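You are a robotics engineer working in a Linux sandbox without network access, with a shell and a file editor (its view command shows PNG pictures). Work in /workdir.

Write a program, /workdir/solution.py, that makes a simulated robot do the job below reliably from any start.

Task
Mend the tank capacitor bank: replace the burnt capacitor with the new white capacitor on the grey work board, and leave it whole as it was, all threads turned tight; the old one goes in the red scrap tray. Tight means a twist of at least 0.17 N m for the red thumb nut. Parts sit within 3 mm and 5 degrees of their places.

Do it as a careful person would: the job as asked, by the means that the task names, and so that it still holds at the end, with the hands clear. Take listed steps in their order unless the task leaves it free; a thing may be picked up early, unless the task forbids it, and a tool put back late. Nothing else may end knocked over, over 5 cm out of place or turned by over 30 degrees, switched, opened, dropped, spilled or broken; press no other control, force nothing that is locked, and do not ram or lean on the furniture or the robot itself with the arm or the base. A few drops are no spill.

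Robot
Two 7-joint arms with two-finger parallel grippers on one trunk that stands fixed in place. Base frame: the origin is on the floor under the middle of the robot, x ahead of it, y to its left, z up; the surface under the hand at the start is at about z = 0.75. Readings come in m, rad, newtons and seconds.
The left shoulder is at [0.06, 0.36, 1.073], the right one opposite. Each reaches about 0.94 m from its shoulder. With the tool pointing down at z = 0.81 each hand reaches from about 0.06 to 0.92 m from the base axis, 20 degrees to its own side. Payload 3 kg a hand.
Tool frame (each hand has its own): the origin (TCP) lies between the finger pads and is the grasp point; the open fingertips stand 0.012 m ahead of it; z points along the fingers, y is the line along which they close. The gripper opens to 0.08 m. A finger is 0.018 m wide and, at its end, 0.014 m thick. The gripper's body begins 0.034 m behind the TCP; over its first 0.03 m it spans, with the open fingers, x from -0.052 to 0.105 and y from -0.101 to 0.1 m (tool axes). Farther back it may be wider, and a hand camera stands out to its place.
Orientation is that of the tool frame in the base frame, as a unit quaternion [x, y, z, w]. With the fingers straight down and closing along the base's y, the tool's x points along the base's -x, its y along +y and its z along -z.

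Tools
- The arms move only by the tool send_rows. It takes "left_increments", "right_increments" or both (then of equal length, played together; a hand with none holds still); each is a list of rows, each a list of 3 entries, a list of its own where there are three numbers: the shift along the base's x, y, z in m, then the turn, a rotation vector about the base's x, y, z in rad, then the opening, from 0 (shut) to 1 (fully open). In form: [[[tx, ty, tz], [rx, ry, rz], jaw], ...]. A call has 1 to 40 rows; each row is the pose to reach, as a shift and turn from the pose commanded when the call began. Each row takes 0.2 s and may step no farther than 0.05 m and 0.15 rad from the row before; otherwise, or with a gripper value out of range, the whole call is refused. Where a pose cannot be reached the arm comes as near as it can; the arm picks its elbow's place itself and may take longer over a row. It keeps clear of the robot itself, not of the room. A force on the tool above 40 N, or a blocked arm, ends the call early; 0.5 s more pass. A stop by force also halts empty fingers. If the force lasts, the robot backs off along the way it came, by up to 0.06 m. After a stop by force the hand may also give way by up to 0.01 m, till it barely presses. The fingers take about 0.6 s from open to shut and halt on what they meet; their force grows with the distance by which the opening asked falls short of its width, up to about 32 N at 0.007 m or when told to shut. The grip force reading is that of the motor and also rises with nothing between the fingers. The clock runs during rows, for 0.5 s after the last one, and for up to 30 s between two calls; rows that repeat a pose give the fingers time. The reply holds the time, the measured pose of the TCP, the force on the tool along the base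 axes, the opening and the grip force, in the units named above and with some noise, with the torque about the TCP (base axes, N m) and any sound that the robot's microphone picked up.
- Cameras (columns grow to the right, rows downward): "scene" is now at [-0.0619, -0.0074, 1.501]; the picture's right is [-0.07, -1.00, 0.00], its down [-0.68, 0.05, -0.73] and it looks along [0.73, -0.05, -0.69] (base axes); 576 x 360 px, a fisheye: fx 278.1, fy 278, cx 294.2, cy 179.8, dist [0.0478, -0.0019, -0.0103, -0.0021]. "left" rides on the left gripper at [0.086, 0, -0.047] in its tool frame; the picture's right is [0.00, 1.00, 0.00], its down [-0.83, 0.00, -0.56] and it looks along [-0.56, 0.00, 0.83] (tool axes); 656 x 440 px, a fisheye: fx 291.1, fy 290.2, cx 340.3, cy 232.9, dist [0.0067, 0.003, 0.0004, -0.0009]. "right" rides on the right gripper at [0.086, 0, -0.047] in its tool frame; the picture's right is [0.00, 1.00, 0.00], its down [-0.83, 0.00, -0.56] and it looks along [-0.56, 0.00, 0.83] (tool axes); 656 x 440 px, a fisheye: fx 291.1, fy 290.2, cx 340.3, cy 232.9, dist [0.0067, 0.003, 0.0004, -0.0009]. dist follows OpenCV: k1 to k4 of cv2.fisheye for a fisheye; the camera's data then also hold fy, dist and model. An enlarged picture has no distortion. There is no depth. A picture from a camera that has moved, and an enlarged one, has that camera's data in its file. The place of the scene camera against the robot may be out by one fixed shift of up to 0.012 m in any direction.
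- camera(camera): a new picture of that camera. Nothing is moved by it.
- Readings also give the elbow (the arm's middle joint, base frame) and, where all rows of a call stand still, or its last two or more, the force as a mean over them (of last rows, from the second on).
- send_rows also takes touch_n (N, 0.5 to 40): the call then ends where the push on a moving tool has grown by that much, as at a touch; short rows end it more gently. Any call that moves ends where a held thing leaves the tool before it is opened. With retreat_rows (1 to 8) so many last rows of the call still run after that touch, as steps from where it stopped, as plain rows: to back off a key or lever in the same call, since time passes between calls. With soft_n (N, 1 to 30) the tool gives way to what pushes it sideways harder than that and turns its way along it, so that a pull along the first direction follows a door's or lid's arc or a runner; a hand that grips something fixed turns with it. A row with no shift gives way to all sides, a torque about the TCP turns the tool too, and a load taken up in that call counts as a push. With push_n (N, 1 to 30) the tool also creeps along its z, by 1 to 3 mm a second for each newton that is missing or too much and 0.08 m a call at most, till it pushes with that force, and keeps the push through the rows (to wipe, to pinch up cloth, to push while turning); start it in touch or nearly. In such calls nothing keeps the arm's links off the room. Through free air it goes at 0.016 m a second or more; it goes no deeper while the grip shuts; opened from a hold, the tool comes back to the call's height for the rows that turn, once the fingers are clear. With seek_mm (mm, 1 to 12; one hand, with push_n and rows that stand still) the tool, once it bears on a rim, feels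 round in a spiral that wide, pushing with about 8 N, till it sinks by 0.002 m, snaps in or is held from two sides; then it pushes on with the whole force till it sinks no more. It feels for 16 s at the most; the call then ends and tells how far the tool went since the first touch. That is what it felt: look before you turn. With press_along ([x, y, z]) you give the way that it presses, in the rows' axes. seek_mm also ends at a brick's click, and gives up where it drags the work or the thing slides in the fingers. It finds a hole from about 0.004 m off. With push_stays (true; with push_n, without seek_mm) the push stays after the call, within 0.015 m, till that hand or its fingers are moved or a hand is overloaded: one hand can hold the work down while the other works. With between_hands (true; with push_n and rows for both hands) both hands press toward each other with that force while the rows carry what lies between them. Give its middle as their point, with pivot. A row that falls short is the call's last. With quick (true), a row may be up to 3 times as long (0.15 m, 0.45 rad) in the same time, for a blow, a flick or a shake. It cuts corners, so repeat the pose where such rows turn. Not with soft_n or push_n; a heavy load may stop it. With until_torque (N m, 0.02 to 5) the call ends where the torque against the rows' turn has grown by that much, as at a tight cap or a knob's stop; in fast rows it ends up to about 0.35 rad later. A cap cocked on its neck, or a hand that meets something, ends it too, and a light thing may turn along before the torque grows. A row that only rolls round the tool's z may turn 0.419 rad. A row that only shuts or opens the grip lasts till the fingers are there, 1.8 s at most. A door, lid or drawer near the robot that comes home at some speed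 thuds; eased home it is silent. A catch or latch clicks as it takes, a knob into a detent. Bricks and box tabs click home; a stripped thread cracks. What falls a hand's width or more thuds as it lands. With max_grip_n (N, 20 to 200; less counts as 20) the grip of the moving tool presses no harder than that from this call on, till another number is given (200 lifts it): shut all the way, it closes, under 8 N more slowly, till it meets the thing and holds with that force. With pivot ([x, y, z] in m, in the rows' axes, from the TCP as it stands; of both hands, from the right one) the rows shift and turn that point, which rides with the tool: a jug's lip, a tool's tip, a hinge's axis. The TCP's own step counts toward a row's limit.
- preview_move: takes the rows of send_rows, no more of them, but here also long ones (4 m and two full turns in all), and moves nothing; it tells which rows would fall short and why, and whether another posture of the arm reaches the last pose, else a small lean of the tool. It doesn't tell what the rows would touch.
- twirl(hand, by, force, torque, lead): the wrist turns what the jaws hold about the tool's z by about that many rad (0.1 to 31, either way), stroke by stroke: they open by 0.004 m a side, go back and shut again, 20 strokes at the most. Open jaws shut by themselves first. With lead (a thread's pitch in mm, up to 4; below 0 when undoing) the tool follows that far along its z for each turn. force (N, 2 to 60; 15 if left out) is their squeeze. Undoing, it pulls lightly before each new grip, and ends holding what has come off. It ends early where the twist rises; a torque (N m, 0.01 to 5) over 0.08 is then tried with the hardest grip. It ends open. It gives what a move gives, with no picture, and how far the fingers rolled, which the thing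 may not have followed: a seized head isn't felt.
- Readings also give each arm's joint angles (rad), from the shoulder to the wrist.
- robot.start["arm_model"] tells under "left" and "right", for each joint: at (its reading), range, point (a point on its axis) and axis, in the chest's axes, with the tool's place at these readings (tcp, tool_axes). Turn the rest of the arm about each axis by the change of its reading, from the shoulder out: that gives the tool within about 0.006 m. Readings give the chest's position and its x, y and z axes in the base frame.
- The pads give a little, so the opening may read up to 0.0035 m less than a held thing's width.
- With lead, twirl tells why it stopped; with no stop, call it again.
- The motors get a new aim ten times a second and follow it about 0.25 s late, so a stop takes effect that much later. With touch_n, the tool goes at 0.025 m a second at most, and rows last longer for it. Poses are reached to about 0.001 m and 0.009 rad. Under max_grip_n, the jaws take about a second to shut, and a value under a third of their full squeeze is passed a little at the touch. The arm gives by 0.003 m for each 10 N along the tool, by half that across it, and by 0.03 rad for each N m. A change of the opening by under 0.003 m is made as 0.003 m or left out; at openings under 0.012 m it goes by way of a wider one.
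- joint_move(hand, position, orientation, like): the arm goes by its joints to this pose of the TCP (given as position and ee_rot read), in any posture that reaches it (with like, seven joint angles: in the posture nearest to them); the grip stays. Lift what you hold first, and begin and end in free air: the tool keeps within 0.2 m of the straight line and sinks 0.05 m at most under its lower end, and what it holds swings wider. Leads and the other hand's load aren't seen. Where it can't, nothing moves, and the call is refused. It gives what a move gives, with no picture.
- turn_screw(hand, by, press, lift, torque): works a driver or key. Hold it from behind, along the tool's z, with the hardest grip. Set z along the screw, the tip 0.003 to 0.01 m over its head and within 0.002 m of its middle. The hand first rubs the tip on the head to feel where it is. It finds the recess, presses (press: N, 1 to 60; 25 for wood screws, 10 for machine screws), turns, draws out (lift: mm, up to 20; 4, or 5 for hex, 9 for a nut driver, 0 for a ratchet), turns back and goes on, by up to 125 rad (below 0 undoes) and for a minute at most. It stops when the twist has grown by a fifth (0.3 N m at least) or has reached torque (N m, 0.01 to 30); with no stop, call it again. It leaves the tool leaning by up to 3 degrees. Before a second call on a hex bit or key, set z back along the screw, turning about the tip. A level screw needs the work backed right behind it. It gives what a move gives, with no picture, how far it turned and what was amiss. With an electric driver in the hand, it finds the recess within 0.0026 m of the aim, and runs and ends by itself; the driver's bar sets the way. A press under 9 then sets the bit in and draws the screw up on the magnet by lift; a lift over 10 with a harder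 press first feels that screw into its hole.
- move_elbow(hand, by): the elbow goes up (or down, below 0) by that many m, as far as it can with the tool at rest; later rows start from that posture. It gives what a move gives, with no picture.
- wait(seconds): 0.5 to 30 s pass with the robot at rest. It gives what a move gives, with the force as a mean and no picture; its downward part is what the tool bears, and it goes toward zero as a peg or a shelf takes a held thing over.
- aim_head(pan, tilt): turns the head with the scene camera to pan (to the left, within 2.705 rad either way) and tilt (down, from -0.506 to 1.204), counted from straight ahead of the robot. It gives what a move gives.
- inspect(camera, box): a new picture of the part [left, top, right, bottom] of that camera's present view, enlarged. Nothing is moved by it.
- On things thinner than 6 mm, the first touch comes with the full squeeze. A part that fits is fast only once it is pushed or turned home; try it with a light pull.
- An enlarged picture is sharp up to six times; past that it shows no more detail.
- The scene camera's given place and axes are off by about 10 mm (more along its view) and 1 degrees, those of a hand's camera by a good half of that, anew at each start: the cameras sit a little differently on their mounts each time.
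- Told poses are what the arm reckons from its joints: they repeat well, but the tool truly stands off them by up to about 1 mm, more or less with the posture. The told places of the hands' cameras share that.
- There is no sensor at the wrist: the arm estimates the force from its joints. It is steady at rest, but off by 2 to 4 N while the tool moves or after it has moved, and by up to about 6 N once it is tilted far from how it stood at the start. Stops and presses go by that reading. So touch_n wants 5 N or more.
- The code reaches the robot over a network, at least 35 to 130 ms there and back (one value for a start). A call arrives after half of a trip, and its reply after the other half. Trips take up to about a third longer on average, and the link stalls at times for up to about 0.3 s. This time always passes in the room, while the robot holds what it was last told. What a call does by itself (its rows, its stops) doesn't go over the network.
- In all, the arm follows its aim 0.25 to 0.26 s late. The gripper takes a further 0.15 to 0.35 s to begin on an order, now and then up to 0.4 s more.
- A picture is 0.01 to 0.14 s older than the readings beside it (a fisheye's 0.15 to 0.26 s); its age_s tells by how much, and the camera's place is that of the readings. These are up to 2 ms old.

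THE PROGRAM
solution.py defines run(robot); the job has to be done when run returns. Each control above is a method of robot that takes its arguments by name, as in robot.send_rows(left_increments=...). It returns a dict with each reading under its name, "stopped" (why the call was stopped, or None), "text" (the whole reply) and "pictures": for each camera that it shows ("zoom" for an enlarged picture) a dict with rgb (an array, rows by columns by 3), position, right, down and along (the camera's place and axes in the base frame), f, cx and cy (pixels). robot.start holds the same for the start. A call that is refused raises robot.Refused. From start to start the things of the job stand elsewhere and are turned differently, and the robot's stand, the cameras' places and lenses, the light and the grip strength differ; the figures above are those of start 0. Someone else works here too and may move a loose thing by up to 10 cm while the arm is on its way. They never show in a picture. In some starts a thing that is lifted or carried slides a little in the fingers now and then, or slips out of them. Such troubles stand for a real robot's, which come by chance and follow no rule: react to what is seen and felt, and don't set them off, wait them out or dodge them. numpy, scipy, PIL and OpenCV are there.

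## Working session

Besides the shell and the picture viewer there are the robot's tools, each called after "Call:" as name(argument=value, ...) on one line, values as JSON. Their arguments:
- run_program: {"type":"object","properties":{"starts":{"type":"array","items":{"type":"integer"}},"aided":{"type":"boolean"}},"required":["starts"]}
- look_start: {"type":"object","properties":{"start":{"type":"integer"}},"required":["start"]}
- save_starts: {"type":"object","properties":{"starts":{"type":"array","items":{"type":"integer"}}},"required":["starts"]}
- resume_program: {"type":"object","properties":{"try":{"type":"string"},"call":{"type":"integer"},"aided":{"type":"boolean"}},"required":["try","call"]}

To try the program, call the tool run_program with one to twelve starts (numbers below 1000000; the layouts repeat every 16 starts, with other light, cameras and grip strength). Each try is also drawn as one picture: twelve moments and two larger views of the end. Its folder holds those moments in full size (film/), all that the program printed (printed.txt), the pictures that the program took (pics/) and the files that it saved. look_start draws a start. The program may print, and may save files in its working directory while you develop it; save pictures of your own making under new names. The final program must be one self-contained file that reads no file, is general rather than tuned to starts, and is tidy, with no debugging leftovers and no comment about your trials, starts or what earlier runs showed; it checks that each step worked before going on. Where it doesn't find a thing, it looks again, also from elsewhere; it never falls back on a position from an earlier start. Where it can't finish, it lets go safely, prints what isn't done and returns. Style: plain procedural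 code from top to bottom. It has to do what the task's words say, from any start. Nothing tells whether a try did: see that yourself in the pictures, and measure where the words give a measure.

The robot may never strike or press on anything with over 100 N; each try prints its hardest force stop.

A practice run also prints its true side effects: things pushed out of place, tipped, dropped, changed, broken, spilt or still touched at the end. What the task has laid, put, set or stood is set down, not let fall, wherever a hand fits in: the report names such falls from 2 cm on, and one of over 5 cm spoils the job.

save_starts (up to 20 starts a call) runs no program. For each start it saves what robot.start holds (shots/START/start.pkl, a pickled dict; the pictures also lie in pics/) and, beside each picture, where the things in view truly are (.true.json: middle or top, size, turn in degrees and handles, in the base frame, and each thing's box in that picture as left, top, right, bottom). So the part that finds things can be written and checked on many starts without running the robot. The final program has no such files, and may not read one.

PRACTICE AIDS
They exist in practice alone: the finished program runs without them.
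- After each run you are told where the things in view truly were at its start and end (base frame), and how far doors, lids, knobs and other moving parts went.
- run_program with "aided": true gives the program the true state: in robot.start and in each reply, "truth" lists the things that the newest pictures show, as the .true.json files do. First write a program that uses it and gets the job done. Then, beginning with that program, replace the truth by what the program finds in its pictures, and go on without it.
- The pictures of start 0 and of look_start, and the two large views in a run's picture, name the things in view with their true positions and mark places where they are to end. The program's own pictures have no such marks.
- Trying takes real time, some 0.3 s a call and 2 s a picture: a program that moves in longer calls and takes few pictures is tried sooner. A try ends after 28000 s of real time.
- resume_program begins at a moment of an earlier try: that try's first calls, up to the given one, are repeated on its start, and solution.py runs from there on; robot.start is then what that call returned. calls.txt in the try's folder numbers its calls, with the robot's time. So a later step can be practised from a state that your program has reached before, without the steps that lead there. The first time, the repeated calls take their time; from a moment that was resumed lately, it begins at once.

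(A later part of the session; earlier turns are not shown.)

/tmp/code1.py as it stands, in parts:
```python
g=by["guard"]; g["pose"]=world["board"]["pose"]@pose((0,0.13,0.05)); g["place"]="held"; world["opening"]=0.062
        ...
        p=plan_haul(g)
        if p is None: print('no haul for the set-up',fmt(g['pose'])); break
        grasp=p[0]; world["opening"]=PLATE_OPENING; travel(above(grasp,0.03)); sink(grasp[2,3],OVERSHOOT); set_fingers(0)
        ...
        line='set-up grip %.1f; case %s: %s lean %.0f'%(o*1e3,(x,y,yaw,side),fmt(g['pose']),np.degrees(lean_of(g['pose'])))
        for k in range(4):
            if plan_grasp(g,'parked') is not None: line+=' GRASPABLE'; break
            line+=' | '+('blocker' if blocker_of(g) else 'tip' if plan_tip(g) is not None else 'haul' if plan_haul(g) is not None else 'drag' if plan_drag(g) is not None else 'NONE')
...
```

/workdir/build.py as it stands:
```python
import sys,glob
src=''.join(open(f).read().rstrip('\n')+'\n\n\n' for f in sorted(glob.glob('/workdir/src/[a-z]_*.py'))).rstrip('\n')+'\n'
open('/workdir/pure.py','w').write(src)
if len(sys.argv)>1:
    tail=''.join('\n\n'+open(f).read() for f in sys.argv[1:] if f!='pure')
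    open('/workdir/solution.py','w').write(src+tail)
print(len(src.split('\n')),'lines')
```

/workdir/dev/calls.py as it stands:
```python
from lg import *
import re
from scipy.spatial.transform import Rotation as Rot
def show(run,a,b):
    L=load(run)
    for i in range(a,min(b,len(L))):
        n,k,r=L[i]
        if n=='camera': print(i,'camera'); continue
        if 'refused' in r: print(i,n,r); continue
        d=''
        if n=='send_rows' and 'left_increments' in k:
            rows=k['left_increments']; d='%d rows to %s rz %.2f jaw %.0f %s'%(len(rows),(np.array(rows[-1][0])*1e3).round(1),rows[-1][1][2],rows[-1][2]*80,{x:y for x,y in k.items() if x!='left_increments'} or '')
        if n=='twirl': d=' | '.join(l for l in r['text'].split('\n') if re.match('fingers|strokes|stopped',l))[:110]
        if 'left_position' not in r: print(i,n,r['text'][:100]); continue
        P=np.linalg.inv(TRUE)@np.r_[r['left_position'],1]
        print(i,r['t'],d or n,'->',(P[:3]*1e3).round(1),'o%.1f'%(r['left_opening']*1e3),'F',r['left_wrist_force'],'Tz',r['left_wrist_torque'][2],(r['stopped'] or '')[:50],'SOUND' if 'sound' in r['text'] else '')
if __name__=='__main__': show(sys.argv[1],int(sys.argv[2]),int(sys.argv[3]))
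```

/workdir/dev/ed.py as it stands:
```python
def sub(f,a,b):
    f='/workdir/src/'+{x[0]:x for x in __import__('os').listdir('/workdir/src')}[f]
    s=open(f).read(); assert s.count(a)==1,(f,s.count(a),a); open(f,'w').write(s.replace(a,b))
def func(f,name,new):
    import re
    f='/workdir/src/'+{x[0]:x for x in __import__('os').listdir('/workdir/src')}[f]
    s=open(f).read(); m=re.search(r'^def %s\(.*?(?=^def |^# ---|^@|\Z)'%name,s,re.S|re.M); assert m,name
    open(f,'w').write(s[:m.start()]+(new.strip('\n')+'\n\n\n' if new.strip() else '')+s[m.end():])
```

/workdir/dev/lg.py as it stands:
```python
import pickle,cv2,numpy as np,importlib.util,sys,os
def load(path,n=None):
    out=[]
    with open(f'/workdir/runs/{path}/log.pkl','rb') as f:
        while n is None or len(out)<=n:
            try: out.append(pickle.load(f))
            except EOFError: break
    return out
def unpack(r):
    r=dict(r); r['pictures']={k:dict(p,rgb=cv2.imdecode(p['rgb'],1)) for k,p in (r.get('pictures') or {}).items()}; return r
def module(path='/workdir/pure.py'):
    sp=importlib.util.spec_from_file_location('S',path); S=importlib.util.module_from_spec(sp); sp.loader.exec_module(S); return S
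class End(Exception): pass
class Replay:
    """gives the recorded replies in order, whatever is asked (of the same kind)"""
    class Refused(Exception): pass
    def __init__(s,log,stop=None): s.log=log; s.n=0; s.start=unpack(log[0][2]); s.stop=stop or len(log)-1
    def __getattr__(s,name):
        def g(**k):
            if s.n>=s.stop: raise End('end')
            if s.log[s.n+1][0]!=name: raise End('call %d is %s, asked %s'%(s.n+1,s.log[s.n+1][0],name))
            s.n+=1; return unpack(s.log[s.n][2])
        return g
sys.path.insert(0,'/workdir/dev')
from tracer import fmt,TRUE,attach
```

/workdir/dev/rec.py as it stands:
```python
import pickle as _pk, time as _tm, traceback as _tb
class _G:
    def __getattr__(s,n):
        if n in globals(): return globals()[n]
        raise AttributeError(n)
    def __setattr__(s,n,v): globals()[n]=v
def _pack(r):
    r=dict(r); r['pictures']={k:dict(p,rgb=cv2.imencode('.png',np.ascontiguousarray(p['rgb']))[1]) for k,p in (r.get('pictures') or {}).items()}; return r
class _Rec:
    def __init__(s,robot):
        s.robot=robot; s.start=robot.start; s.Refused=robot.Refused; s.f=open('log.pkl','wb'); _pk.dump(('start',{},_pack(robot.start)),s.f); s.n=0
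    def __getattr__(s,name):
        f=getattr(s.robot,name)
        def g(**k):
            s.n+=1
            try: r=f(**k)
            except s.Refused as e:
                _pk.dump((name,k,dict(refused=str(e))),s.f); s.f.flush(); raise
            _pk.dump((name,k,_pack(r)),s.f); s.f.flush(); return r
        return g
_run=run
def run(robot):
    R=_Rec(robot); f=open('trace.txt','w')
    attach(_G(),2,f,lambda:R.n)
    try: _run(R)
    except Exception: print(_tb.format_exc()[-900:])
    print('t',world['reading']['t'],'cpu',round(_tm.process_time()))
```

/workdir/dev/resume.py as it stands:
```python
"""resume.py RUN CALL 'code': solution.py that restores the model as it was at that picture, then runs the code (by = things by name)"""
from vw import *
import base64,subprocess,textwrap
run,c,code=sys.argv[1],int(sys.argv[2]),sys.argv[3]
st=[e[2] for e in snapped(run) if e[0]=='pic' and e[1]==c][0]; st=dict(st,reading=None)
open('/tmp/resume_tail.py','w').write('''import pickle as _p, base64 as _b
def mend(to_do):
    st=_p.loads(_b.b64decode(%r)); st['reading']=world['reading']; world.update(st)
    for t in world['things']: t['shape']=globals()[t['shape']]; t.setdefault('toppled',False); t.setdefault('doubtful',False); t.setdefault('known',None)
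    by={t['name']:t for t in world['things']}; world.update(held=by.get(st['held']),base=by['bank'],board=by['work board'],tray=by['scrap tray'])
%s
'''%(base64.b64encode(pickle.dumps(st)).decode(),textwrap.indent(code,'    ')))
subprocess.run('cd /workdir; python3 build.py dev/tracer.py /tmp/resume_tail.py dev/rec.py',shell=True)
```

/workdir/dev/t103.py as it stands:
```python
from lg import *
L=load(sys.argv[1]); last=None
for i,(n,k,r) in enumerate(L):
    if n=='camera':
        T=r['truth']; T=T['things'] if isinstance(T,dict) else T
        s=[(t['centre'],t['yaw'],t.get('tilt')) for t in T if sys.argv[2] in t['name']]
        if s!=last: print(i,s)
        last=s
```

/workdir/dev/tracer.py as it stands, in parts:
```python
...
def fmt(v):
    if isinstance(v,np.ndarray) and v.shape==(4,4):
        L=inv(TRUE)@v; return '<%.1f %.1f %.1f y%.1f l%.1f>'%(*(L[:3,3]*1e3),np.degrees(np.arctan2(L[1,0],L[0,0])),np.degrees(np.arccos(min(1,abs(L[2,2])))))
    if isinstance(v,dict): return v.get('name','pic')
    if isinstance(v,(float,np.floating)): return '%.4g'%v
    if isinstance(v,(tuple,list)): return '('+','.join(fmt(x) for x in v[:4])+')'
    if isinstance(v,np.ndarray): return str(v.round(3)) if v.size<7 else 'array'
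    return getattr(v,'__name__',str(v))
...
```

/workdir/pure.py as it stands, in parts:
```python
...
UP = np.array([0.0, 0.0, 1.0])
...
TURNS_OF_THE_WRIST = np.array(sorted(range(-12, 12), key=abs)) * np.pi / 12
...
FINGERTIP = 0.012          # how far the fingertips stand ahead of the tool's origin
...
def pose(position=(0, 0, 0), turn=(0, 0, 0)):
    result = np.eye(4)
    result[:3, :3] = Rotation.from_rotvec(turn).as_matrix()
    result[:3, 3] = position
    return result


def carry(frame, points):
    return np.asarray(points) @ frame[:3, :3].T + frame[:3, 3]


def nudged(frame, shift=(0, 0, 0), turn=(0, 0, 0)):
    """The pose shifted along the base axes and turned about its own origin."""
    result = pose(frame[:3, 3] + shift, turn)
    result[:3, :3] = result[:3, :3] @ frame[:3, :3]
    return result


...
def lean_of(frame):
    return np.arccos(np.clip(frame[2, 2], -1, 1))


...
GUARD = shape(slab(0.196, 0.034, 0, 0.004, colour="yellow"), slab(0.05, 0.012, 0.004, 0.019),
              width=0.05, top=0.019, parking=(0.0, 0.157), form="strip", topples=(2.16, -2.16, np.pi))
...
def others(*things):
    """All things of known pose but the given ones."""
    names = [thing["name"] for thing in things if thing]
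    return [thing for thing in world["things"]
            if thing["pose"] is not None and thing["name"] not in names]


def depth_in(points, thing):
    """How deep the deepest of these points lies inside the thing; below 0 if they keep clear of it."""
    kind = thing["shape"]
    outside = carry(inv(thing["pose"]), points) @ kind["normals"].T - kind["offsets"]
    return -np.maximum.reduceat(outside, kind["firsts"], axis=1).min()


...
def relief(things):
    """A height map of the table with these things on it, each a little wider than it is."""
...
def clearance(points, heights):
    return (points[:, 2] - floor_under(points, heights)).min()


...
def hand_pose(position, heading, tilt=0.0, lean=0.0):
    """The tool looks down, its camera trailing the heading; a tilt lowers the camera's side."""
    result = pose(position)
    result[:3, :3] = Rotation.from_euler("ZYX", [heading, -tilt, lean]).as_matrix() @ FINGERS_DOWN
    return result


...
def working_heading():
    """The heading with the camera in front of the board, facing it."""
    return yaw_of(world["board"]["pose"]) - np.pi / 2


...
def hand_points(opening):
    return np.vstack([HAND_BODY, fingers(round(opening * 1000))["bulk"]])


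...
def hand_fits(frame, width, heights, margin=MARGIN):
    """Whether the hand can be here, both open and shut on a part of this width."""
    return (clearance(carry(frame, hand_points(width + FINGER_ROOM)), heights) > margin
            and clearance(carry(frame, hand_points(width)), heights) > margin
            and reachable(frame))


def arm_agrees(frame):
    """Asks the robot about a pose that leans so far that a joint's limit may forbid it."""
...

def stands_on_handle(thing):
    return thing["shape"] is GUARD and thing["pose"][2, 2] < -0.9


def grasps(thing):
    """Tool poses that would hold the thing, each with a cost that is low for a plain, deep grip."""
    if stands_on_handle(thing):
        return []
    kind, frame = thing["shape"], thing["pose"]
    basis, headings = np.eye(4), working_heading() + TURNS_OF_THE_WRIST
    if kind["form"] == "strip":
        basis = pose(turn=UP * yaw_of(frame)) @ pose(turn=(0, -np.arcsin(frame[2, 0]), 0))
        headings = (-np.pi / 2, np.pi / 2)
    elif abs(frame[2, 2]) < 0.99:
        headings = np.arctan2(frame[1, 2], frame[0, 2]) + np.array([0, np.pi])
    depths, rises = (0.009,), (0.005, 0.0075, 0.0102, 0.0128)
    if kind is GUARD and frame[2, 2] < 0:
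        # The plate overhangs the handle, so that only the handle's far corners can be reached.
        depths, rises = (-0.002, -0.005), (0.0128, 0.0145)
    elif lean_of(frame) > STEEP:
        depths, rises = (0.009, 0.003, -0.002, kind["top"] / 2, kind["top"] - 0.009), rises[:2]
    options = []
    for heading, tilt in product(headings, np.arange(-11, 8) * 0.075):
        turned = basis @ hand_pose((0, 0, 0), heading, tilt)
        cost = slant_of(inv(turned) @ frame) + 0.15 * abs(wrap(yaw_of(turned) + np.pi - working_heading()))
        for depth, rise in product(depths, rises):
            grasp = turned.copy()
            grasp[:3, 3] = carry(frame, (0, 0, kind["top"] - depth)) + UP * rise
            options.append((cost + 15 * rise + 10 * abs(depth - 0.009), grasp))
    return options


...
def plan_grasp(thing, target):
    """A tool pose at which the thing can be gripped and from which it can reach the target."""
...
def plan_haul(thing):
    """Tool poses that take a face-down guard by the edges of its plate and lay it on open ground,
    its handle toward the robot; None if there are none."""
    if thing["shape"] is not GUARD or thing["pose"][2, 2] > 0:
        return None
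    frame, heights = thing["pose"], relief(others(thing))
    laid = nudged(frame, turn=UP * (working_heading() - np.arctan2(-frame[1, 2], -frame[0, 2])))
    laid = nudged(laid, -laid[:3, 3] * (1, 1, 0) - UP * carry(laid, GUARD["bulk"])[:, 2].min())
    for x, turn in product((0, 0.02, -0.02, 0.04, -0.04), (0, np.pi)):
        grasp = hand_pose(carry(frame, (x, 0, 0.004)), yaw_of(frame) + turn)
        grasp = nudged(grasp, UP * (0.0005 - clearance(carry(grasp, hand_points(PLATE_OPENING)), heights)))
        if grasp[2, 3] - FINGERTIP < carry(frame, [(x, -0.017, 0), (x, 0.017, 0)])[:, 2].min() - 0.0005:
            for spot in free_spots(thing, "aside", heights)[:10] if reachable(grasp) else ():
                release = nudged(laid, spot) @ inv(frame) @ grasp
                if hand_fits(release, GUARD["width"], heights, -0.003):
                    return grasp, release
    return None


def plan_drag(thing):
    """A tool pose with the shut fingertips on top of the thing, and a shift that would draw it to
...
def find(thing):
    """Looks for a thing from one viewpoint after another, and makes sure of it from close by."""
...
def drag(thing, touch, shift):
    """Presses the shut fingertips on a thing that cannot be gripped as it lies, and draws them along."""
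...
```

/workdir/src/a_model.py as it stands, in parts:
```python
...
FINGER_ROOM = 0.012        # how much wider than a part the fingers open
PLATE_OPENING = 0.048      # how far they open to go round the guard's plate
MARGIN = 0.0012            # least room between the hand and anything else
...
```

Call:
resume_program(try="022_start65", call=81, aided=true)

```text
start 65: the program ran to its end; ended at 403 s after 198 calls; force stops 0; side effects: none; picture: runs/040_start65/film.png
truly, at the start (base frame, m): white capacitor middle [0.802, 0.095, 0.796], turned -135.0 degrees; white capacitor middle [0.776, 0.069, 0.796], turned -135.0 degrees; white capacitor middle [0.83, 0.013, 0.782], turned -85.0 degrees; white capacitor middle [0.725, 0.019, 0.796], turned -135.0 degrees; copper bus bar middle [0.764, 0.057, 0.824], turned -135.0 degrees; blue spacer sleeve middle [0.823, 0.116, 0.828], turned -135.0 degrees; blue spacer sleeve middle [0.704, -0.003, 0.828], turned -135.0 degrees; yellow guard middle [0.764, 0.057, 0.846], turned -135.0 degrees; red thumb nut middle [0.823, 0.116, 0.847], turned -135.0 degrees; red thumb nut middle [0.704, -0.003, 0.847], turned -135.0 degrees; burnt capacitor middle [0.751, 0.044, 0.796], turned -135.0 degrees; red scrap tray top [0.559, -0.099, 0.76], turned -135.0 degrees; red scrap tray middle [0.559, -0.099, 0.77], turned -135.0 degrees; tank bank leaflet middle [0.83, -0.187, 0.883], turned -136.0 degrees; capacitor bank base middle [0.764, 0.057, 0.806], turned -135.0 degrees; grey work board middle [0.764, 0.057, 0.758], turned -135.0 degrees
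truly, at the end (base frame, m): white capacitor middle [0.83, 0.013, 0.782], turned -85.0 degrees; white capacitor middle [0.725, 0.019, 0.796], turned -135.0 degrees; copper bus bar middle [0.764, 0.057, 0.824], turned -135.0 degrees; blue spacer sleeve middle [0.823, 0.117, 0.828], turned -135.0 degrees; blue spacer sleeve middle [0.704, -0.002, 0.828], turned -135.0 degrees; yellow guard middle [0.518, 0.007, 0.759], turned -135.0 degrees; red thumb nut middle [0.774, 0.182, 0.762], turned 98.0 degrees; red thumb nut middle [0.634, 0.05, 0.762], turned 116.0 degrees; burnt capacitor middle [0.751, 0.045, 0.796], turned -135.0 degrees; red scrap tray top [0.559, -0.099, 0.76], turned -135.0 degrees; red scrap tray middle [0.559, -0.099, 0.77], turned -135.0 degrees; capacitor bank base middle [0.764, 0.057, 0.806], turned -135.0 degrees; grey work board middle [0.764, 0.057, 0.758], turned -135.0 degrees; tank bank leaflet middle [0.83, -0.187, 0.883], turned -136.0 degrees
set-up grip 29.1; case (0.02, 0.122, -42, -1): <14.5 116.4 13.2 y140.0 l37.7> lean 142 | haul -> <-192.8 128.8 10.2 y179.5 l56.2> lean 124 GRASPABLE
no haul for the set-up <-192.8 128.8 10.2 y179.5 l56.2>
The bank is mended.
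t 402.5 cpu 90
```

```bash
cd /workdir; sed -i 's/^PLATE_OPENING = 0.048 /PLATE_OPENING = 0.042 /' src/a_model.py; cd dev; python3 - <<'E'
s=open('/tmp/code1.py').read()
s=s.replace("        if p is None: print('no haul","        if p is None and g['pose'][2,2]<0:\n            d=plan_drag(g)\n            if d is not None: drag(g,d[0],B[:3,1]*0.025); find(g); p=plan_haul(g)\n        if p is None: print('no haul")
open('/tmp/code1.py','w').write(s)
E
python3 resume.py 022_start65 72 "CASES=[(0,0.123,26,1),(0.0,0.145,8,1),(0.0,0.12,-21,-1),(0.0,0.108,-5,-1),(-0.02,0.155,50,-1),(0.01,0.116,-2,1)]
$(cat /tmp/code1.py)"
```

```text
1627 lines
```

Call:
resume_program(try="022_start65", call=81, aided=true)

```text
start 65: the program ran to its end; ended at 440 s after 83 calls; force stops 0; side effects: none; picture: runs/041_start65/film.png
truly, at the start (base frame, m): white capacitor middle [0.802, 0.095, 0.796], turned -135.0 degrees; white capacitor middle [0.776, 0.069, 0.796], turned -135.0 degrees; white capacitor middle [0.83, 0.013, 0.782], turned -85.0 degrees; white capacitor middle [0.725, 0.019, 0.796], turned -135.0 degrees; copper bus bar middle [0.764, 0.057, 0.824], turned -135.0 degrees; blue spacer sleeve middle [0.823, 0.116, 0.828], turned -135.0 degrees; blue spacer sleeve middle [0.704, -0.003, 0.828], turned -135.0 degrees; yellow guard middle [0.764, 0.057, 0.846], turned -135.0 degrees; red thumb nut middle [0.823, 0.116, 0.847], turned -135.0 degrees; red thumb nut middle [0.704, -0.003, 0.847], turned -135.0 degrees; burnt capacitor middle [0.751, 0.044, 0.796], turned -135.0 degrees; red scrap tray top [0.559, -0.099, 0.76], turned -135.0 degrees; red scrap tray middle [0.559, -0.099, 0.77], turned -135.0 degrees; tank bank leaflet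 middle [0.83, -0.187, 0.883], turned -136.0 degrees; capacitor bank base middle [0.764, 0.057, 0.806], turned -135.0 degrees; grey work board middle [0.764, 0.057, 0.758], turned -135.0 degrees
truly, at the end (base frame, m): white capacitor middle [0.776, 0.07, 0.796], turned -135.0 degrees; white capacitor middle [0.83, 0.013, 0.782], turned -85.0 degrees; white capacitor middle [0.725, 0.019, 0.796], turned -135.0 degrees; copper bus bar middle [0.764, 0.057, 0.824], turned -135.0 degrees; blue spacer sleeve middle [0.823, 0.117, 0.828], turned -135.0 degrees; blue spacer sleeve middle [0.704, -0.002, 0.828], turned -135.0 degrees; yellow guard middle [0.524, 0.023, 0.759], turned -135.0 degrees; red thumb nut middle [0.774, 0.182, 0.762], turned 98.0 degrees; red thumb nut middle [0.634, 0.05, 0.762], turned 116.0 degrees; burnt capacitor middle [0.751, 0.045, 0.796], turned -135.0 degrees; red scrap tray top [0.559, -0.099, 0.76], turned -135.0 degrees; red scrap tray middle [0.559, -0.099, 0.77], turned -135.0 degrees; capacitor bank base middle [0.764, 0.057, 0.806], turned -135.0 degrees; grey work board middle [0.764, 0.057, 0.758], turned -135.0 degrees; tank bank leaflet middle [0.83, -0.187, 0.883], turned -136.0 degrees
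set-up grip 29.1; case (0, 0.123, 26, 1): <2.8 110.1 13.3 y26.0 l38.2> lean 142 | haul -> <-193.2 128.9 10.2 y1.0 l56.2> lean 124 GRASPABLE
no haul for the set-up <-192.9 123.5 10.2 y1.1 l56.2>
The bank is mended.
t 439.8 cpu 126
```

```bash
cd /workdir; grep -n -v "search\|track" runs/041_start65/trace.txt | cut -c1-170 | sed -n 1,40p; cd dev; python3 t103.py 041_start65 guard | head -30; python3 calls.py 041_start65 36 58
```

```text
1: 202.4 0 > find guard
5: 212.0 6    examine guard <-25.9 121.7 -6.2 y66.6 l0.0> = True <-22.0 137.9 13.2 y66.2 l37.8> loose
6: 239.8 8    sink 0.7623 0.008 = -2.642e-08 F[0.4, -0.6, 1.9]
7: 242.5 10    lift guard = None grip [-0.2 -2.2 -6.9]
8: 249.1 14 > find guard
14: 259.9 20    examine guard <1.9 113.5 10.2 y26.0 l56.2> = True <2.8 110.1 13.3 y26.0 l38.2> loose
15: 259.9 20 > make_room guard
16: 259.9 20 > haul guard <19.7 121.1 12.3 y-154.0 l0.0> <-173.5 140.9 11.5 y-179.6 l0.0>
17: 293.2 23    sink 0.7683 0.008 = -0.0002 F[1.3, 0.1, 1.4]
18: 295.6 25    lift guard = None grip [19.7 -1.6 -1.1]
19: 300.3 27    sink 0.7675 0.008 = 0.0003875 F[0.5, -1.1, 0.8]
20: 304.0 30 > find guard
24: 315.5 36    examine guard <-193.1 129.0 10.2 y1.1 l56.2> = True <-193.2 128.9 10.2 y1.0 l56.2> loose
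25: 315.5 38 > drag guard <-193.4 138.3 36.3 y90.2 l0.0> [-0.018  0.018 -0.   ]
26: 342.2 40    sink 0.7923 0.008 = 0.0002101 F[1.0, -0.4, 0.3]
27: 345.4 42 > find guard
31: 355.1 48    examine guard <-192.8 123.3 10.2 y1.1 l56.2> = True <-192.9 123.5 10.2 y1.1 l56.2> loose
32: 355.1 48 > transfer guard parked
34: 381.9 54    aim plan_grasp guard parked 0.05 = <-193.2 143.4 11.3 y91.1 l25.8> 
35: 390.4 59    lift guard = None grip [-17.7   0.    9.8]
39: 396.9 69    aim plan_release guard parked 0.016 = <-193.5 157.1 26.9 y90.2 l38.1> 
40: 400.4 71    sink 0.7829 0.008 = 0.0004839 F[-1.0, 0.6, 2.4]
42: 402.9 74 > find guard
46: 413.3 80    examine guard <-194.1 145.7 -6.2 y0.1 l0.0> = True <-194.0 146.3 -6.2 y0.2 l0.0> loose
47: 413.3 80 > withdraw
2 [([0.657, 0.141, 0.762], -69.0, 143)]
16 [([0.683, 0.139, 0.762], -109.0, 143)]
32 [([0.531, 0.017, 0.761], -134.0, 124)]
44 [([0.535, 0.013, 0.761], -134.0, 124)]
62 [([0.505, 0.02, 0.786], -134.0, 60)]
65 [([0.518, 0.005, 0.785], -135.0, 63)]
68 [([0.516, 0.032, 0.785], -134.0, 60)]
74 [([0.524, 0.023, 0.759], -135.0, 0)]
36 camera
37 preview_move every row is in reach
38 preview_move every row is in reach
39 339.8 15 rows to [ -6.6   6.2 -68.1] rz 1.56 jaw 0  -> [-193.2  138.5   56. ] o0.0 F [1.3, 0.8, 0.7] Tz 0.04  
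40 342.2 10 rows to [  0.    0.  -27.7] rz 0.00 jaw 0 {'touch_n': 7} -> [-193.1  138.    36.5] o0.0 F [1.0, -0.4, 0.3] Tz 0.06 stopped in row 9 (left hand): the force on the too 
41 344.2 7 rows to [-17.7  17.6  -1.5] rz 0.00 jaw 0 {'touch_n': 20} -> [-193.4  163.3   35. ] o0.0 F [1.5, 0.2, 0.6] Tz -0.09  
42 345.4 3 rows to [ 0.  0. 30.] rz 0.00 jaw 0  -> [-193.4  163.7   65.1] o0.0 F [1.0, -0.3, 0.5] Tz -0.02  
43 347.0 5 rows to [ 24.7 -24.5  98.7] rz 0.00 jaw 0  -> [-193.2  129.   163.9] o0.0 F [0.6, 0.3, -0.2] Tz -0.02  
44 camera
45 351.3 4 rows to [  4.3  -3.7 -40.1] rz -0.00 jaw 0  -> [-192.3  122.9  123.4] o0.0 F [0.9, -0.4, 0.8] Tz 0.04  
46 camera
47 355.1 15 rows to [-0.6 -0.   0.4] rz -1.57 jaw 0  -> [-193.1  123.1  124.2] o0.0 F [1.2, -0.1, -0.3] Tz -0.09  
48 camera
49 preview_move every row is in reach
50 preview_move every row is in reach
51 381.9 18 rows to [-14.5  14.3 -41.1] rz 1.56 jaw 62  -> [-193.5  143.4   83.1] o61.6 F [0.1, -0.3, 1.0] Tz 0.11  
52 camera
53 preview_move every row is in reach
54 preview_move every row is in reach
55 383.5 3 rows to [ -7.7   7.7 -19.3] rz -0.00 jaw 62  -> [-193.3  154.6   63.5] o61.6 F [1.1, -1.0, 1.1] Tz 0.12  
56 386.0 10 rows to [  0.    0.  -29.7] rz 0.00 jaw 62 {'touch_n': 7} -> [-192.9  154.6   33.8] o61.6 F [1.2, -0.1, 1.1] Tz 0.18  
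57 387.8 6 rows to [  7.6  -8.1 -22.5] rz -0.00 jaw 62 {'touch_n': 8} -> [-193.9  143.7   11.8] o61.6 F [-0.5, 0.4, 1.1] Tz 0.09  
```

```bash
cd /workdir; cat > /tmp/e.py <<'E'
exec(open('/workdir/dev/ed.py').read())
func('d','plan_drag','''def drag_point(thing, shift):
    """Where to press on a thing to draw it along: on top, or low down where that would rock it."""
    frame = thing["pose"]
    if is_face_down(thing) and shift @ frame[:3, 2] > 0:
        return carry(frame, (0, np.copysign(0.008, -frame[2, 1]), 0))
    bulk = carry(frame, thing["shape"]["bulk"])
    return bulk[bulk[:, 2] > bulk[:, 2].max() - 0.001].mean(0)


def plan_drag(thing):
    """A tool pose with the shut fingertips on the thing, and a shift that would draw it to where it
    can be gripped; None if there is none."""
    heights, bulk = relief(others(thing)), carry(thing["pose"], thing["shape"]["bulk"])
    for length, turn in product((0.03, 0.018, 0.05, 0.08), (0, 1, -1, 2, -2)):
        shift = carry(pose(turn=UP * (working_heading() + turn * np.pi / 4)), (-length, 0, 0))
        gaps = [clearance(bulk + share * shift, heights) for share in (0.25, 0.5, 0.75, 1)]
        drawn = dict(thing, pose=nudged(thing["pose"], shift - UP * gaps[-1]))
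        if min(gaps) < -0.003 or (plan_haul(drawn) is None and plan_grasp(drawn, "parked") is None):
            continue
        point = drag_point(thing, shift)
        for tilt, spin in product(sorted(np.arange(-10, 9) * 0.075, key=abs), TURNS_OF_THE_WRIST):
            touch = hand_pose((0, 0, 0), working_heading() + spin, tilt)
            touch = nudged(touch, point - carry(touch, (0.009 * np.sign(tilt), 0, FINGERTIP)))
            if all(hand_fits(nudged(touch, share * shift), 0, heights) for share in (0, 0.5, 1)):
                if depth_in(carry(touch, hand_points(0)), thing) < 0.002 and arm_agrees(touch):
                    return touch, shift
    return None
''')
func('d','stands_on_handle','''def is_face_down(thing):
    return thing["shape"] is GUARD and thing["pose"][2, 2] < 0


def stands_on_handle(thing):
    return is_face_down(thing) and lean_of(thing["pose"]) > np.pi - 0.25
''')
sub('d','''    if kind is GUARD and frame[2, 2] < 0:
        # The plate''','''    if is_face_down(thing):
        # The plate''')
sub('d','''    if thing["shape"] is not GUARD or thing["pose"][2, 2] > 0:
        return None''','''    if not is_face_down(thing):
        return None''')
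E
python3 /tmp/e.py; python3 build.py; cd dev;  python3 resume.py 022_start65 72 "globals()['OPEN_GROUND']=(-0.19,0.157)
CASES=[(0.0,0.104,-3,-1),(0.0,0.145,8,1),(0.0,0.12,-21,-1),(-0.02,0.155,50,-1),(0.01,0.116,-2,1),(0,0.1,10,-1)]
$(cat /tmp/code1.py)"
```

```text
1640 lines
1640 lines
```

Call:
resume_program(try="022_start65", call=81, aided=true)

```text
start 65: the program ran to its end; ended at 913 s after 243 calls; force stops 0; side effects: none; picture: runs/042_start65/film.png
truly, at the start (base frame, m): white capacitor middle [0.802, 0.095, 0.796], turned -135.0 degrees; white capacitor middle [0.776, 0.069, 0.796], turned -135.0 degrees; white capacitor middle [0.83, 0.013, 0.782], turned -85.0 degrees; white capacitor middle [0.725, 0.019, 0.796], turned -135.0 degrees; copper bus bar middle [0.764, 0.057, 0.824], turned -135.0 degrees; blue spacer sleeve middle [0.823, 0.116, 0.828], turned -135.0 degrees; blue spacer sleeve middle [0.704, -0.003, 0.828], turned -135.0 degrees; yellow guard middle [0.764, 0.057, 0.846], turned -135.0 degrees; red thumb nut middle [0.823, 0.116, 0.847], turned -135.0 degrees; red thumb nut middle [0.704, -0.003, 0.847], turned -135.0 degrees; burnt capacitor middle [0.751, 0.044, 0.796], turned -135.0 degrees; red scrap tray top [0.559, -0.099, 0.76], turned -135.0 degrees; red scrap tray middle [0.559, -0.099, 0.77], turned -135.0 degrees; tank bank leaflet middle [0.83, -0.187, 0.883], turned -136.0 degrees; capacitor bank base middle [0.764, 0.057, 0.806], turned -135.0 degrees; grey work board middle [0.764, 0.057, 0.758], turned -135.0 degrees
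truly, at the end (base frame, m): white capacitor middle [0.776, 0.07, 0.796], turned -135.0 degrees; white capacitor middle [0.83, 0.013, 0.782], turned -85.0 degrees; white capacitor middle [0.726, 0.019, 0.796], turned -135.0 degrees; copper bus bar middle [0.764, 0.057, 0.824], turned -135.0 degrees; blue spacer sleeve middle [0.823, 0.117, 0.828], turned -135.0 degrees; blue spacer sleeve middle [0.704, -0.002, 0.828], turned -135.0 degrees; yellow guard middle [0.508, 0.04, 0.759], turned -135.0 degrees; red thumb nut middle [0.774, 0.184, 0.762], turned 94.0 degrees; red thumb nut middle [0.648, 0.031, 0.762], turned 139.0 degrees; burnt capacitor middle [0.751, 0.045, 0.796], turned -135.0 degrees; red scrap tray top [0.559, -0.099, 0.76], turned -135.0 degrees; red scrap tray middle [0.559, -0.099, 0.77], turned -135.0 degrees; capacitor bank base middle [0.764, 0.057, 0.806], turned -135.0 degrees; grey work board middle [0.764, 0.057, 0.758], turned -135.0 degrees; tank bank leaflet middle [0.83, -0.187, 0.883], turned -136.0 degrees
set-up grip 29.1; case (0.0, 0.104, -3, -1): <2.8 141.3 10.2 y167.8 l56.2> lean 124 GRASPABLE
set-up grip 27.3; case (0.0, 0.145, 8, 1): <-1.8 147.6 10.2 y-171.3 l56.2> lean 124 GRASPABLE
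set-up grip 27.3; case (0.0, 0.12, -21, -1): <5.6 128.1 12.8 y-20.3 l0.0> lean 180 | tip -> <2.9 120.2 12.9 y-32.3 l37.8> lean 142 | haul -> <-193.0 148.0 10.2 y0.4 l56.2> lean 124 GRASPABLE
set-up grip 27.3; case (-0.02, 0.155, 50, -1): <-33.4 166.6 12.8 y50.5 l0.0> lean 180 | tip -> <-29.1 163.4 12.3 y50.4 l53.0> lean 127 GRASPABLE
set-up grip 28.1; case (0.01, 0.116, -2, 1): <5.6 105.1 18.1 y143.0 l15.3> lean 165 | haul -> <-193.6 162.0 12.8 y-38.0 l0.0> lean 180 | tip -> <-198.1 157.9 11.9 y-38.2 l50.5> lean 129 | haul -> <-192.3 153.1 10.2 y1.7 l56.2> lean 124 GRASPABLE
set-up grip 27.6; case (0, 0.1, 10, -1): <-13.3 156.2 10.2 y27.5 l56.2> lean 124 GRASPABLE
The bank is mended.
t 912.9 cpu 361
```

```bash
cd /workdir/dev; python3 - <<'E'
s=open('/tmp/code1.py').read()
s=s.replace("        for k in range(4):\n","        d=plan_drag(g)\n        if d is not None:\n            drag(g,*d); find(g); line+=' | forced drag %s from %s -> %s lean %.0f'%((inv(B)[:3,:3]@d[1]).round(3),fmt(d[0]),fmt(g['pose']),np.degrees(lean_of(g['pose'])))\n        for k in range(4):\n")
open('/tmp/code2.py','w').write(s)
E
python3 resume.py 022_start65 72 "globals()['OPEN_GROUND']=(-0.19,0.157)
CASES=[(-0.24,0.104,0,-1),(-0.24,0.108,10,-1),(-0.24,0.098,-3,1),(-0.24,0.108,-8,-1)]
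$(cat /tmp/code2.py)"
```

```text
1640 lines
```

Call:
resume_program(try="022_start65", call=81, aided=true)

```text
start 65: the program ran to its end; ended at 685 s after 153 calls; force stops 0; side effects: none; picture: runs/043_start65/film.png
truly, at the start (base frame, m): white capacitor middle [0.802, 0.095, 0.796], turned -135.0 degrees; white capacitor middle [0.776, 0.069, 0.796], turned -135.0 degrees; white capacitor middle [0.83, 0.013, 0.782], turned -85.0 degrees; white capacitor middle [0.725, 0.019, 0.796], turned -135.0 degrees; copper bus bar middle [0.764, 0.057, 0.824], turned -135.0 degrees; blue spacer sleeve middle [0.823, 0.116, 0.828], turned -135.0 degrees; blue spacer sleeve middle [0.704, -0.003, 0.828], turned -135.0 degrees; yellow guard middle [0.764, 0.057, 0.846], turned -135.0 degrees; red thumb nut middle [0.823, 0.116, 0.847], turned -135.0 degrees; red thumb nut middle [0.704, -0.003, 0.847], turned -135.0 degrees; burnt capacitor middle [0.751, 0.044, 0.796], turned -135.0 degrees; red scrap tray top [0.559, -0.099, 0.76], turned -135.0 degrees; red scrap tray middle [0.559, -0.099, 0.77], turned -135.0 degrees; tank bank leaflet middle [0.83, -0.187, 0.883], turned -136.0 degrees; capacitor bank base middle [0.764, 0.057, 0.806], turned -135.0 degrees; grey work board middle [0.764, 0.057, 0.758], turned -135.0 degrees
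truly, at the end (base frame, m): white capacitor middle [0.802, 0.096, 0.796], turned -135.0 degrees; white capacitor middle [0.776, 0.07, 0.796], turned -135.0 degrees; white capacitor middle [0.83, 0.013, 0.782], turned -85.0 degrees; white capacitor middle [0.725, 0.019, 0.796], turned -135.0 degrees; copper bus bar middle [0.764, 0.057, 0.824], turned -135.0 degrees; blue spacer sleeve middle [0.823, 0.117, 0.828], turned -135.0 degrees; blue spacer sleeve middle [0.704, -0.002, 0.828], turned -135.0 degrees; yellow guard middle [0.53, 0.04, 0.759], turned -133.0 degrees; red thumb nut middle [0.774, 0.182, 0.762], turned 98.0 degrees; red thumb nut middle [0.634, 0.05, 0.762], turned 116.0 degrees; burnt capacitor middle [0.751, 0.045, 0.796], turned -135.0 degrees; red scrap tray top [0.559, -0.099, 0.76], turned -135.0 degrees; red scrap tray middle [0.559, -0.099, 0.77], turned -135.0 degrees; capacitor bank base middle [0.764, 0.057, 0.806], turned -135.0 degrees; grey work board middle [0.764, 0.057, 0.758], turned -135.0 degrees; tank bank leaflet middle [0.83, -0.187, 0.883], turned -136.0 degrees
set-up grip 29.1; case (-0.24, 0.104, 0, -1): <-242.0 150.1 10.2 y-179.5 l56.2> lean 124 | forced drag [-0.    0.03  0.  ] from <-241.9 140.7 36.3 y90.2 l0.0> -> <-242.2 180.3 10.2 y-179.6 l56.2> lean 124 GRASPABLE
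set-up grip 27.3; case (-0.24, 0.108, 10, -1): <-248.3 160.1 10.2 y-2.9 l56.2> lean 124 | forced drag [-0.    0.03  0.  ] from <-248.8 150.7 36.3 y90.2 l0.0> -> <-249.2 193.3 10.2 y-7.3 l56.2> lean 124 GRASPABLE
set-up grip 27.3; case (-0.24, 0.098, -3, 1): <-240.8 120.6 10.2 y0.1 l56.2> lean 124 | forced drag [-0.    0.03  0.  ] from <-240.8 111.1 36.3 y90.2 l0.0> -> <-241.2 150.8 10.2 y0.1 l56.2> lean 124 GRASPABLE
set-up grip 27.3; case (-0.24, 0.108, -8, -1): <-235.4 171.6 10.2 y171.6 l56.2> lean 124 | forced drag [-0.    0.03  0.  ] from <-236.8 162.2 36.3 y90.2 l0.0> -> <-235.3 198.3 10.2 y168.8 l56.2> lean 124 GRASPABLE
The bank is mended.
t 684.7 cpu 244
```

```bash
cd /workdir/dev; python3 resume.py 022_start65 72 "globals()['OPEN_GROUND']=(-0.19,0.157)
CASES=[(0.22,0.100,0,-1),(0.22,0.104,10,-1),(0.22,0.14,-3,-1),(0.22,0.106,-14,-1)]
$(cat /tmp/code2.py)"
```

```text
1640 lines
```

Call:
resume_program(try="022_start65", call=81, aided=true)

```text
start 65: the program ran to its end; ended at 891 s after 401 calls; force stops 0; side effects: none; picture: runs/044_start65/film.png
truly, at the start (base frame, m): white capacitor middle [0.802, 0.095, 0.796], turned -135.0 degrees; white capacitor middle [0.776, 0.069, 0.796], turned -135.0 degrees; white capacitor middle [0.83, 0.013, 0.782], turned -85.0 degrees; white capacitor middle [0.725, 0.019, 0.796], turned -135.0 degrees; copper bus bar middle [0.764, 0.057, 0.824], turned -135.0 degrees; blue spacer sleeve middle [0.823, 0.116, 0.828], turned -135.0 degrees; blue spacer sleeve middle [0.704, -0.003, 0.828], turned -135.0 degrees; yellow guard middle [0.764, 0.057, 0.846], turned -135.0 degrees; red thumb nut middle [0.823, 0.116, 0.847], turned -135.0 degrees; red thumb nut middle [0.704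, -0.003, 0.847], turned -135.0 degrees; burnt capacitor middle [0.751, 0.044, 0.796], turned -135.0 degrees; red scrap tray top [0.559, -0.099, 0.76], turned -135.0 degrees; red scrap tray middle [0.559, -0.099, 0.77], turned -135.0 degrees; tank bank leaflet middle [0.83, -0.187, 0.883], turned -136.0 degrees; capacitor bank base middle [0.764, 0.057, 0.806], turned -135.0 degrees; grey work board middle [0.764, 0.057, 0.758], turned -135.0 degrees
truly, at the end (base frame, m): white capacitor middle [0.83, 0.013, 0.782], turned -85.0 degrees; white capacitor middle [0.726, 0.019, 0.796], turned -135.0 degrees; copper bus bar middle [0.764, 0.057, 0.824], turned -135.0 degrees; blue spacer sleeve middle [0.823, 0.117, 0.828], turned -135.0 degrees; blue spacer sleeve middle [0.704, -0.002, 0.828], turned -135.0 degrees; yellow guard middle [0.502, -0.023, 0.759], turned -135.0 degrees; red thumb nut middle [0.774, 0.182, 0.762], turned 98.0 degrees; red thumb nut middle [0.634, 0.05, 0.762], turned 116.0 degrees; red scrap tray top [0.559, -0.099, 0.76], turned -135.0 degrees; red scrap tray middle [0.559, -0.099, 0.77], turned -135.0 degrees; capacitor bank base middle [0.764, 0.057, 0.806], turned -135.0 degrees; grey work board middle [0.764, 0.057, 0.758], turned -135.0 degrees; tank bank leaflet middle [0.83, -0.187, 0.883], turned -136.0 degrees
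truly, parts that move: bench supply voltage knob turns from 0 (shut) to 270 (open) degrees: 0 at the start, 0 to 0 on the way, 0 at the end
set-up grip 29.1; case (0.22, 0.1, 0, -1): <217.4 116.5 12.8 y177.8 l0.0> lean 180 | forced drag [-0.    0.03  0.  ] from <217.4 116.5 24.8 y90.2 l0.0> -> <217.6 146.1 12.8 y177.7 l0.0> lean 180 | tip -> <216.5 139.8 10.2 y177.7 l56.2> lean 124 GRASPABLE
set-up grip 19.2; case (0.22, 0.104, 10, -1): <216.8 119.4 12.7 y-168.3 l38.0> lean 142 | forced drag [-0.    0.03  0.  ] from <223.8 107.5 20.4 y-44.8 l4.3> -> <216.4 120.0 13.1 y-168.2 l38.2> lean 142 | haul -> <-192.9 148.0 10.2 y-179.5 l56.2> lean 124 GRASPABLE
set-up grip 27.0; case (0.22, 0.14, -3, -1): <218.9 139.9 10.2 y177.1 l56.2> lean 124 | forced drag [-0.    0.03  0.  ] from <214.7 128.5 16.1 y-119.8 l4.3> -> <221.4 172.2 10.2 y168.7 l56.2> lean 124 GRASPABLE
set-up grip 27.3; case (0.22, 0.106, -14, -1): <223.3 125.4 12.8 y165.9 l0.0> lean 180 | forced drag [-0.    0.03  0.  ] from <223.3 125.4 24.8 y90.2 l0.0> -> <222.9 153.3 12.8 y165.9 l0.0> lean 180 | tip -> <225.0 162.8 10.2 y166.2 l56.2> lean 124 GRASPABLE
The bank is mended.
t 891.2 cpu 352
```

```bash
cd /workdir; grep -n -A2 "> drag" runs/044_start65/trace.txt | cut -c1-170; cd dev; python3 - <<'E'
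import re,subprocess
n=[int(l.split()[1]) for l in open('/workdir/runs/044_start65/trace.txt') if '> drag' in l]
from calls import show
for k in n: show('044_start65',k+1,k+6); print()
E
```

```text
13: 263.9 20 > drag guard <217.4 116.5 24.8 y90.2 l0.0> [-0.021  0.021  0.   ]
14- 293.5 22    sink 0.7808 0.008 = 0.0004 F[0.8, 0.4, 0.9]
15- 296.9 24 > find guard
--
21: 306.8 86 > drag guard <216.7 124.6 24.8 y87.7 l0.0> [ 0.007 -0.008 -0.009]
22- 341.0 88    sink 0.7808 0.008 = -0.0018 F[1.5, 0.4, -0.3]
23- 343.5 90 > find guard
--
36: 415.5 140 > drag guard <223.8 107.5 20.4 y-44.8 l4.3> [-0.021  0.021  0.   ]
37- 445.5 143    sink 0.7764 0.008 = 0.005082 F[2.4, 0.5, 2.7]
38- 446.9 144 > find guard
--
61: 572.4 208 > drag guard <214.7 128.5 16.1 y-119.8 l4.3> [-0.021  0.021  0.   ]
62- 605.7 212    sink 0.7721 0.008 = 0.003954 F[1.9, -0.4, 4.9]
63- 609.2 214 > find guard
--
75: 670.6 263 > drag guard <223.3 125.4 24.8 y90.2 l0.0> [-0.021  0.021  0.   ]
76- 697.5 265    sink 0.7808 0.008 = 0.0002 F[0.5, 0.3, 0.8]
77- 700.9 267 > find guard
--
83: 710.4 333 > drag guard <228.1 174.2 24.8 y75.9 l0.0> [-0.006  0.009 -0.009]
84- 741.5 335    sink 0.7808 0.008 = -0.0078 F[1.1, 0.3, 1.2]
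85- 742.9 336 > find guard
21 290.8 15 rows to [ -0.4   0.4 -78.7] rz 1.57 jaw 0  -> [217.5 116.5  44.3] o0.0 F [0.6, -0.2, 1.6] Tz 0.19  
22 293.5 10 rows to [  0.    0.  -27.5] rz 0.00 jaw 0 {'touch_n': 7} -> [218.1 116.   25.2] o0.0 F [0.8, 0.4, 0.9] Tz 0.17 stopped in row 10 (left hand): the force on the to 
23 295.7 8 rows to [-21.3  21.1  -1.5] rz 0.00 jaw 0 {'touch_n': 20} -> [217.8 146.1  24.9] o0.0 F [2.4, -0.8, 3.6] Tz 0.01  
24 296.9 3 rows to [ 0.  0. 30.] rz 0.00 jaw 0  -> [217.4 146.4  53.4] o0.0 F [0.7, -0.3, -0.8] Tz 0.01  
25 298.6 6 rows to [ 21.1 -21.1 110.4] rz 0.00 jaw 0  -> [217.2 117.  163.7] o0.0 F [0.2, 0.0, -0.6] Tz 0.04  

87 338.2 14 rows to [ 14.1 -15.5 -78. ] rz 1.53 jaw 0  -> [216.9 124.3  44.7] o0.0 F [-0.4, -0.2, 1.0] Tz -0.01  
88 341.0 10 rows to [  0.    0.  -27.9] rz -0.00 jaw 0 {'touch_n': 7} -> [216.9 124.1  23. ] o0.0 F [1.5, 0.4, -0.3] Tz 0.0 stopped in row 10 (left hand): the force on the to 
89 342.3 4 rows to [  7.3  -7.9 -10.2] rz 0.00 jaw 0 {'touch_n': 20} -> [215.9 114.3  13.6] o0.0 F [0.1, 0.6, 0.3] Tz 0.03  
90 343.5 3 rows to [ 0.  0. 30.] rz 0.00 jaw 0  -> [216.6 114.2  43.8] o0.0 F [0.4, -0.6, 0.5] Tz -0.02  
91 345.3 6 rows to [-21.8  23.3 120. ] rz 0.04 jaw 0  -> [217.2 146.2 163.8] o0.0 F [1.4, -0.2, -0.2] Tz -0.07  

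141 440.9 9 rows to [ 15.6  -4.6 -67.1] rz -0.78 jaw 0  -> [224.2 107.3  55.8] o0.0 F [1.1, 0.7, -0.2] Tz 0.07  
142 444.0 15 rows to [  0.    0.  -43.4] rz 0.00 jaw 0 {'touch_n': 7} -> [223.7 107.3  26.6] o0.0 F [2.0, 1.0, 1.4] Tz 0.16 stopped in row 13 (left hand): the force on the to 
143 445.5 5 rows to [  0.    0.  -14.2] rz 0.00 jaw 0 {'touch_n': 9} -> [224.2 106.4  25.5] o0.0 F [2.4, 0.5, 2.7] Tz 0.08 stopped in row 5 (left hand): the force on the too 
144 446.9 4 rows to [ 0.   0.  40.5] rz 0.00 jaw 0  -> [223.7 107.7  66.5] o0.0 F [1.4, -0.1, -0.7] Tz 0.02  
145 451.7 21 rows to [-13.1   3.4  97.3] rz 2.36 jaw 0  -> [217.5 119.4 163.4] o0.0 F [0.6, -0.1, -0.4] Tz 0.17  

209 597.5 22 rows to [  3.2  -7.5 -44.6] rz 2.79 jaw 0  -> [215.7 132.2  79.2] o0.0 F [1.5, 0.9, 0.6] Tz 0.04  
210 600.6 13 rows to [  1.6  -3.7 -22.3] rz 1.40 jaw 0  -> [214.8 129.3  56.5] o0.0 F [0.3, 0.7, 2.8] Tz 0.03  
211 604.1 17 rows to [  0.    0.  -48.4] rz -0.00 jaw 0 {'touch_n': 7} -> [213.9 127.9  22.7] o0.0 F [1.1, 0.3, 0.2] Tz -0.05 stopped in row 15 (left hand): the force on the to 
212 605.7 5 rows to [  0.    0.  -14.6] rz -0.00 jaw 0 {'touch_n': 9} -> [214.5 128.3  20.1] o0.0 F [1.9, -0.4, 4.9] Tz -0.01 stopped in row 5 (left hand): the force on the too 
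213 607.9 8 rows to [-21.3  21.1  -1.5] rz 0.00 jaw 0 {'touch_n': 20} -> [214.5 158.6  19.1] o0.0 F [1.2, -1.6, 5.4] Tz -0.06  

264 694.8 15 rows to [ -0.8   1.2 -78.6] rz 1.57 jaw 0  -> [222.5 125.6  45.7] o0.0 F [0.7, 0.0, 1.6] Tz 0.05  
265 697.5 10 rows to [  0.    0.  -28.9] rz 0.00 jaw 0 {'touch_n': 7} -> [223.3 124.5  25. ] o0.0 F [0.5, 0.3, 0.8] Tz 0.09 stopped in row 10 (left hand): the force on the to 
266 699.7 8 rows to [-21.3  21.1  -1.5] rz -0.00 jaw 0 {'touch_n': 20} -> [222.5 154.4  25.1] o0.0 F [2.2, -1.3, 4.3] Tz 0.03  
267 700.9 3 rows to [ 0.  0. 30.] rz 0.00 jaw 0  -> [222.2 155.5  53.5] o0.0 F [1.4, 0.9, 0.1] Tz 0.15  
268 702.6 6 rows to [ 22.1 -20.5 110.3] rz -0.00 jaw 0  -> [223.3 125.6 163.4] o0.0 F [0.2, -0.2, -0.4] Tz -0.02  

334 738.9 13 rows to [-11.   19.1 -79.1] rz 1.32 jaw 0  -> [228.5 175.2  44.6] o0.0 F [1.4, 0.7, 0.5] Tz 0.04  
335 741.5 10 rows to [  0.    0.  -27.8] rz 0.00 jaw 0 {'touch_n': 7} -> [228.1 174.9  17. ] o0.0 F [1.1, 0.3, 1.2] Tz 0.02  
336 742.9 4 rows to [ 0.   0.  37.8] rz 0.00 jaw 0  -> [228.1 174.9  54.8] o0.0 F [2.0, 0.0, -0.4] Tz -0.01  
337 744.6 6 rows to [ 11.6 -19.  109. ] rz 0.25 jaw 0  -> [222.5 152.5 163.7] o0.0 F [0.8, 0.2, -0.7] Tz -0.15  
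338 camera
```

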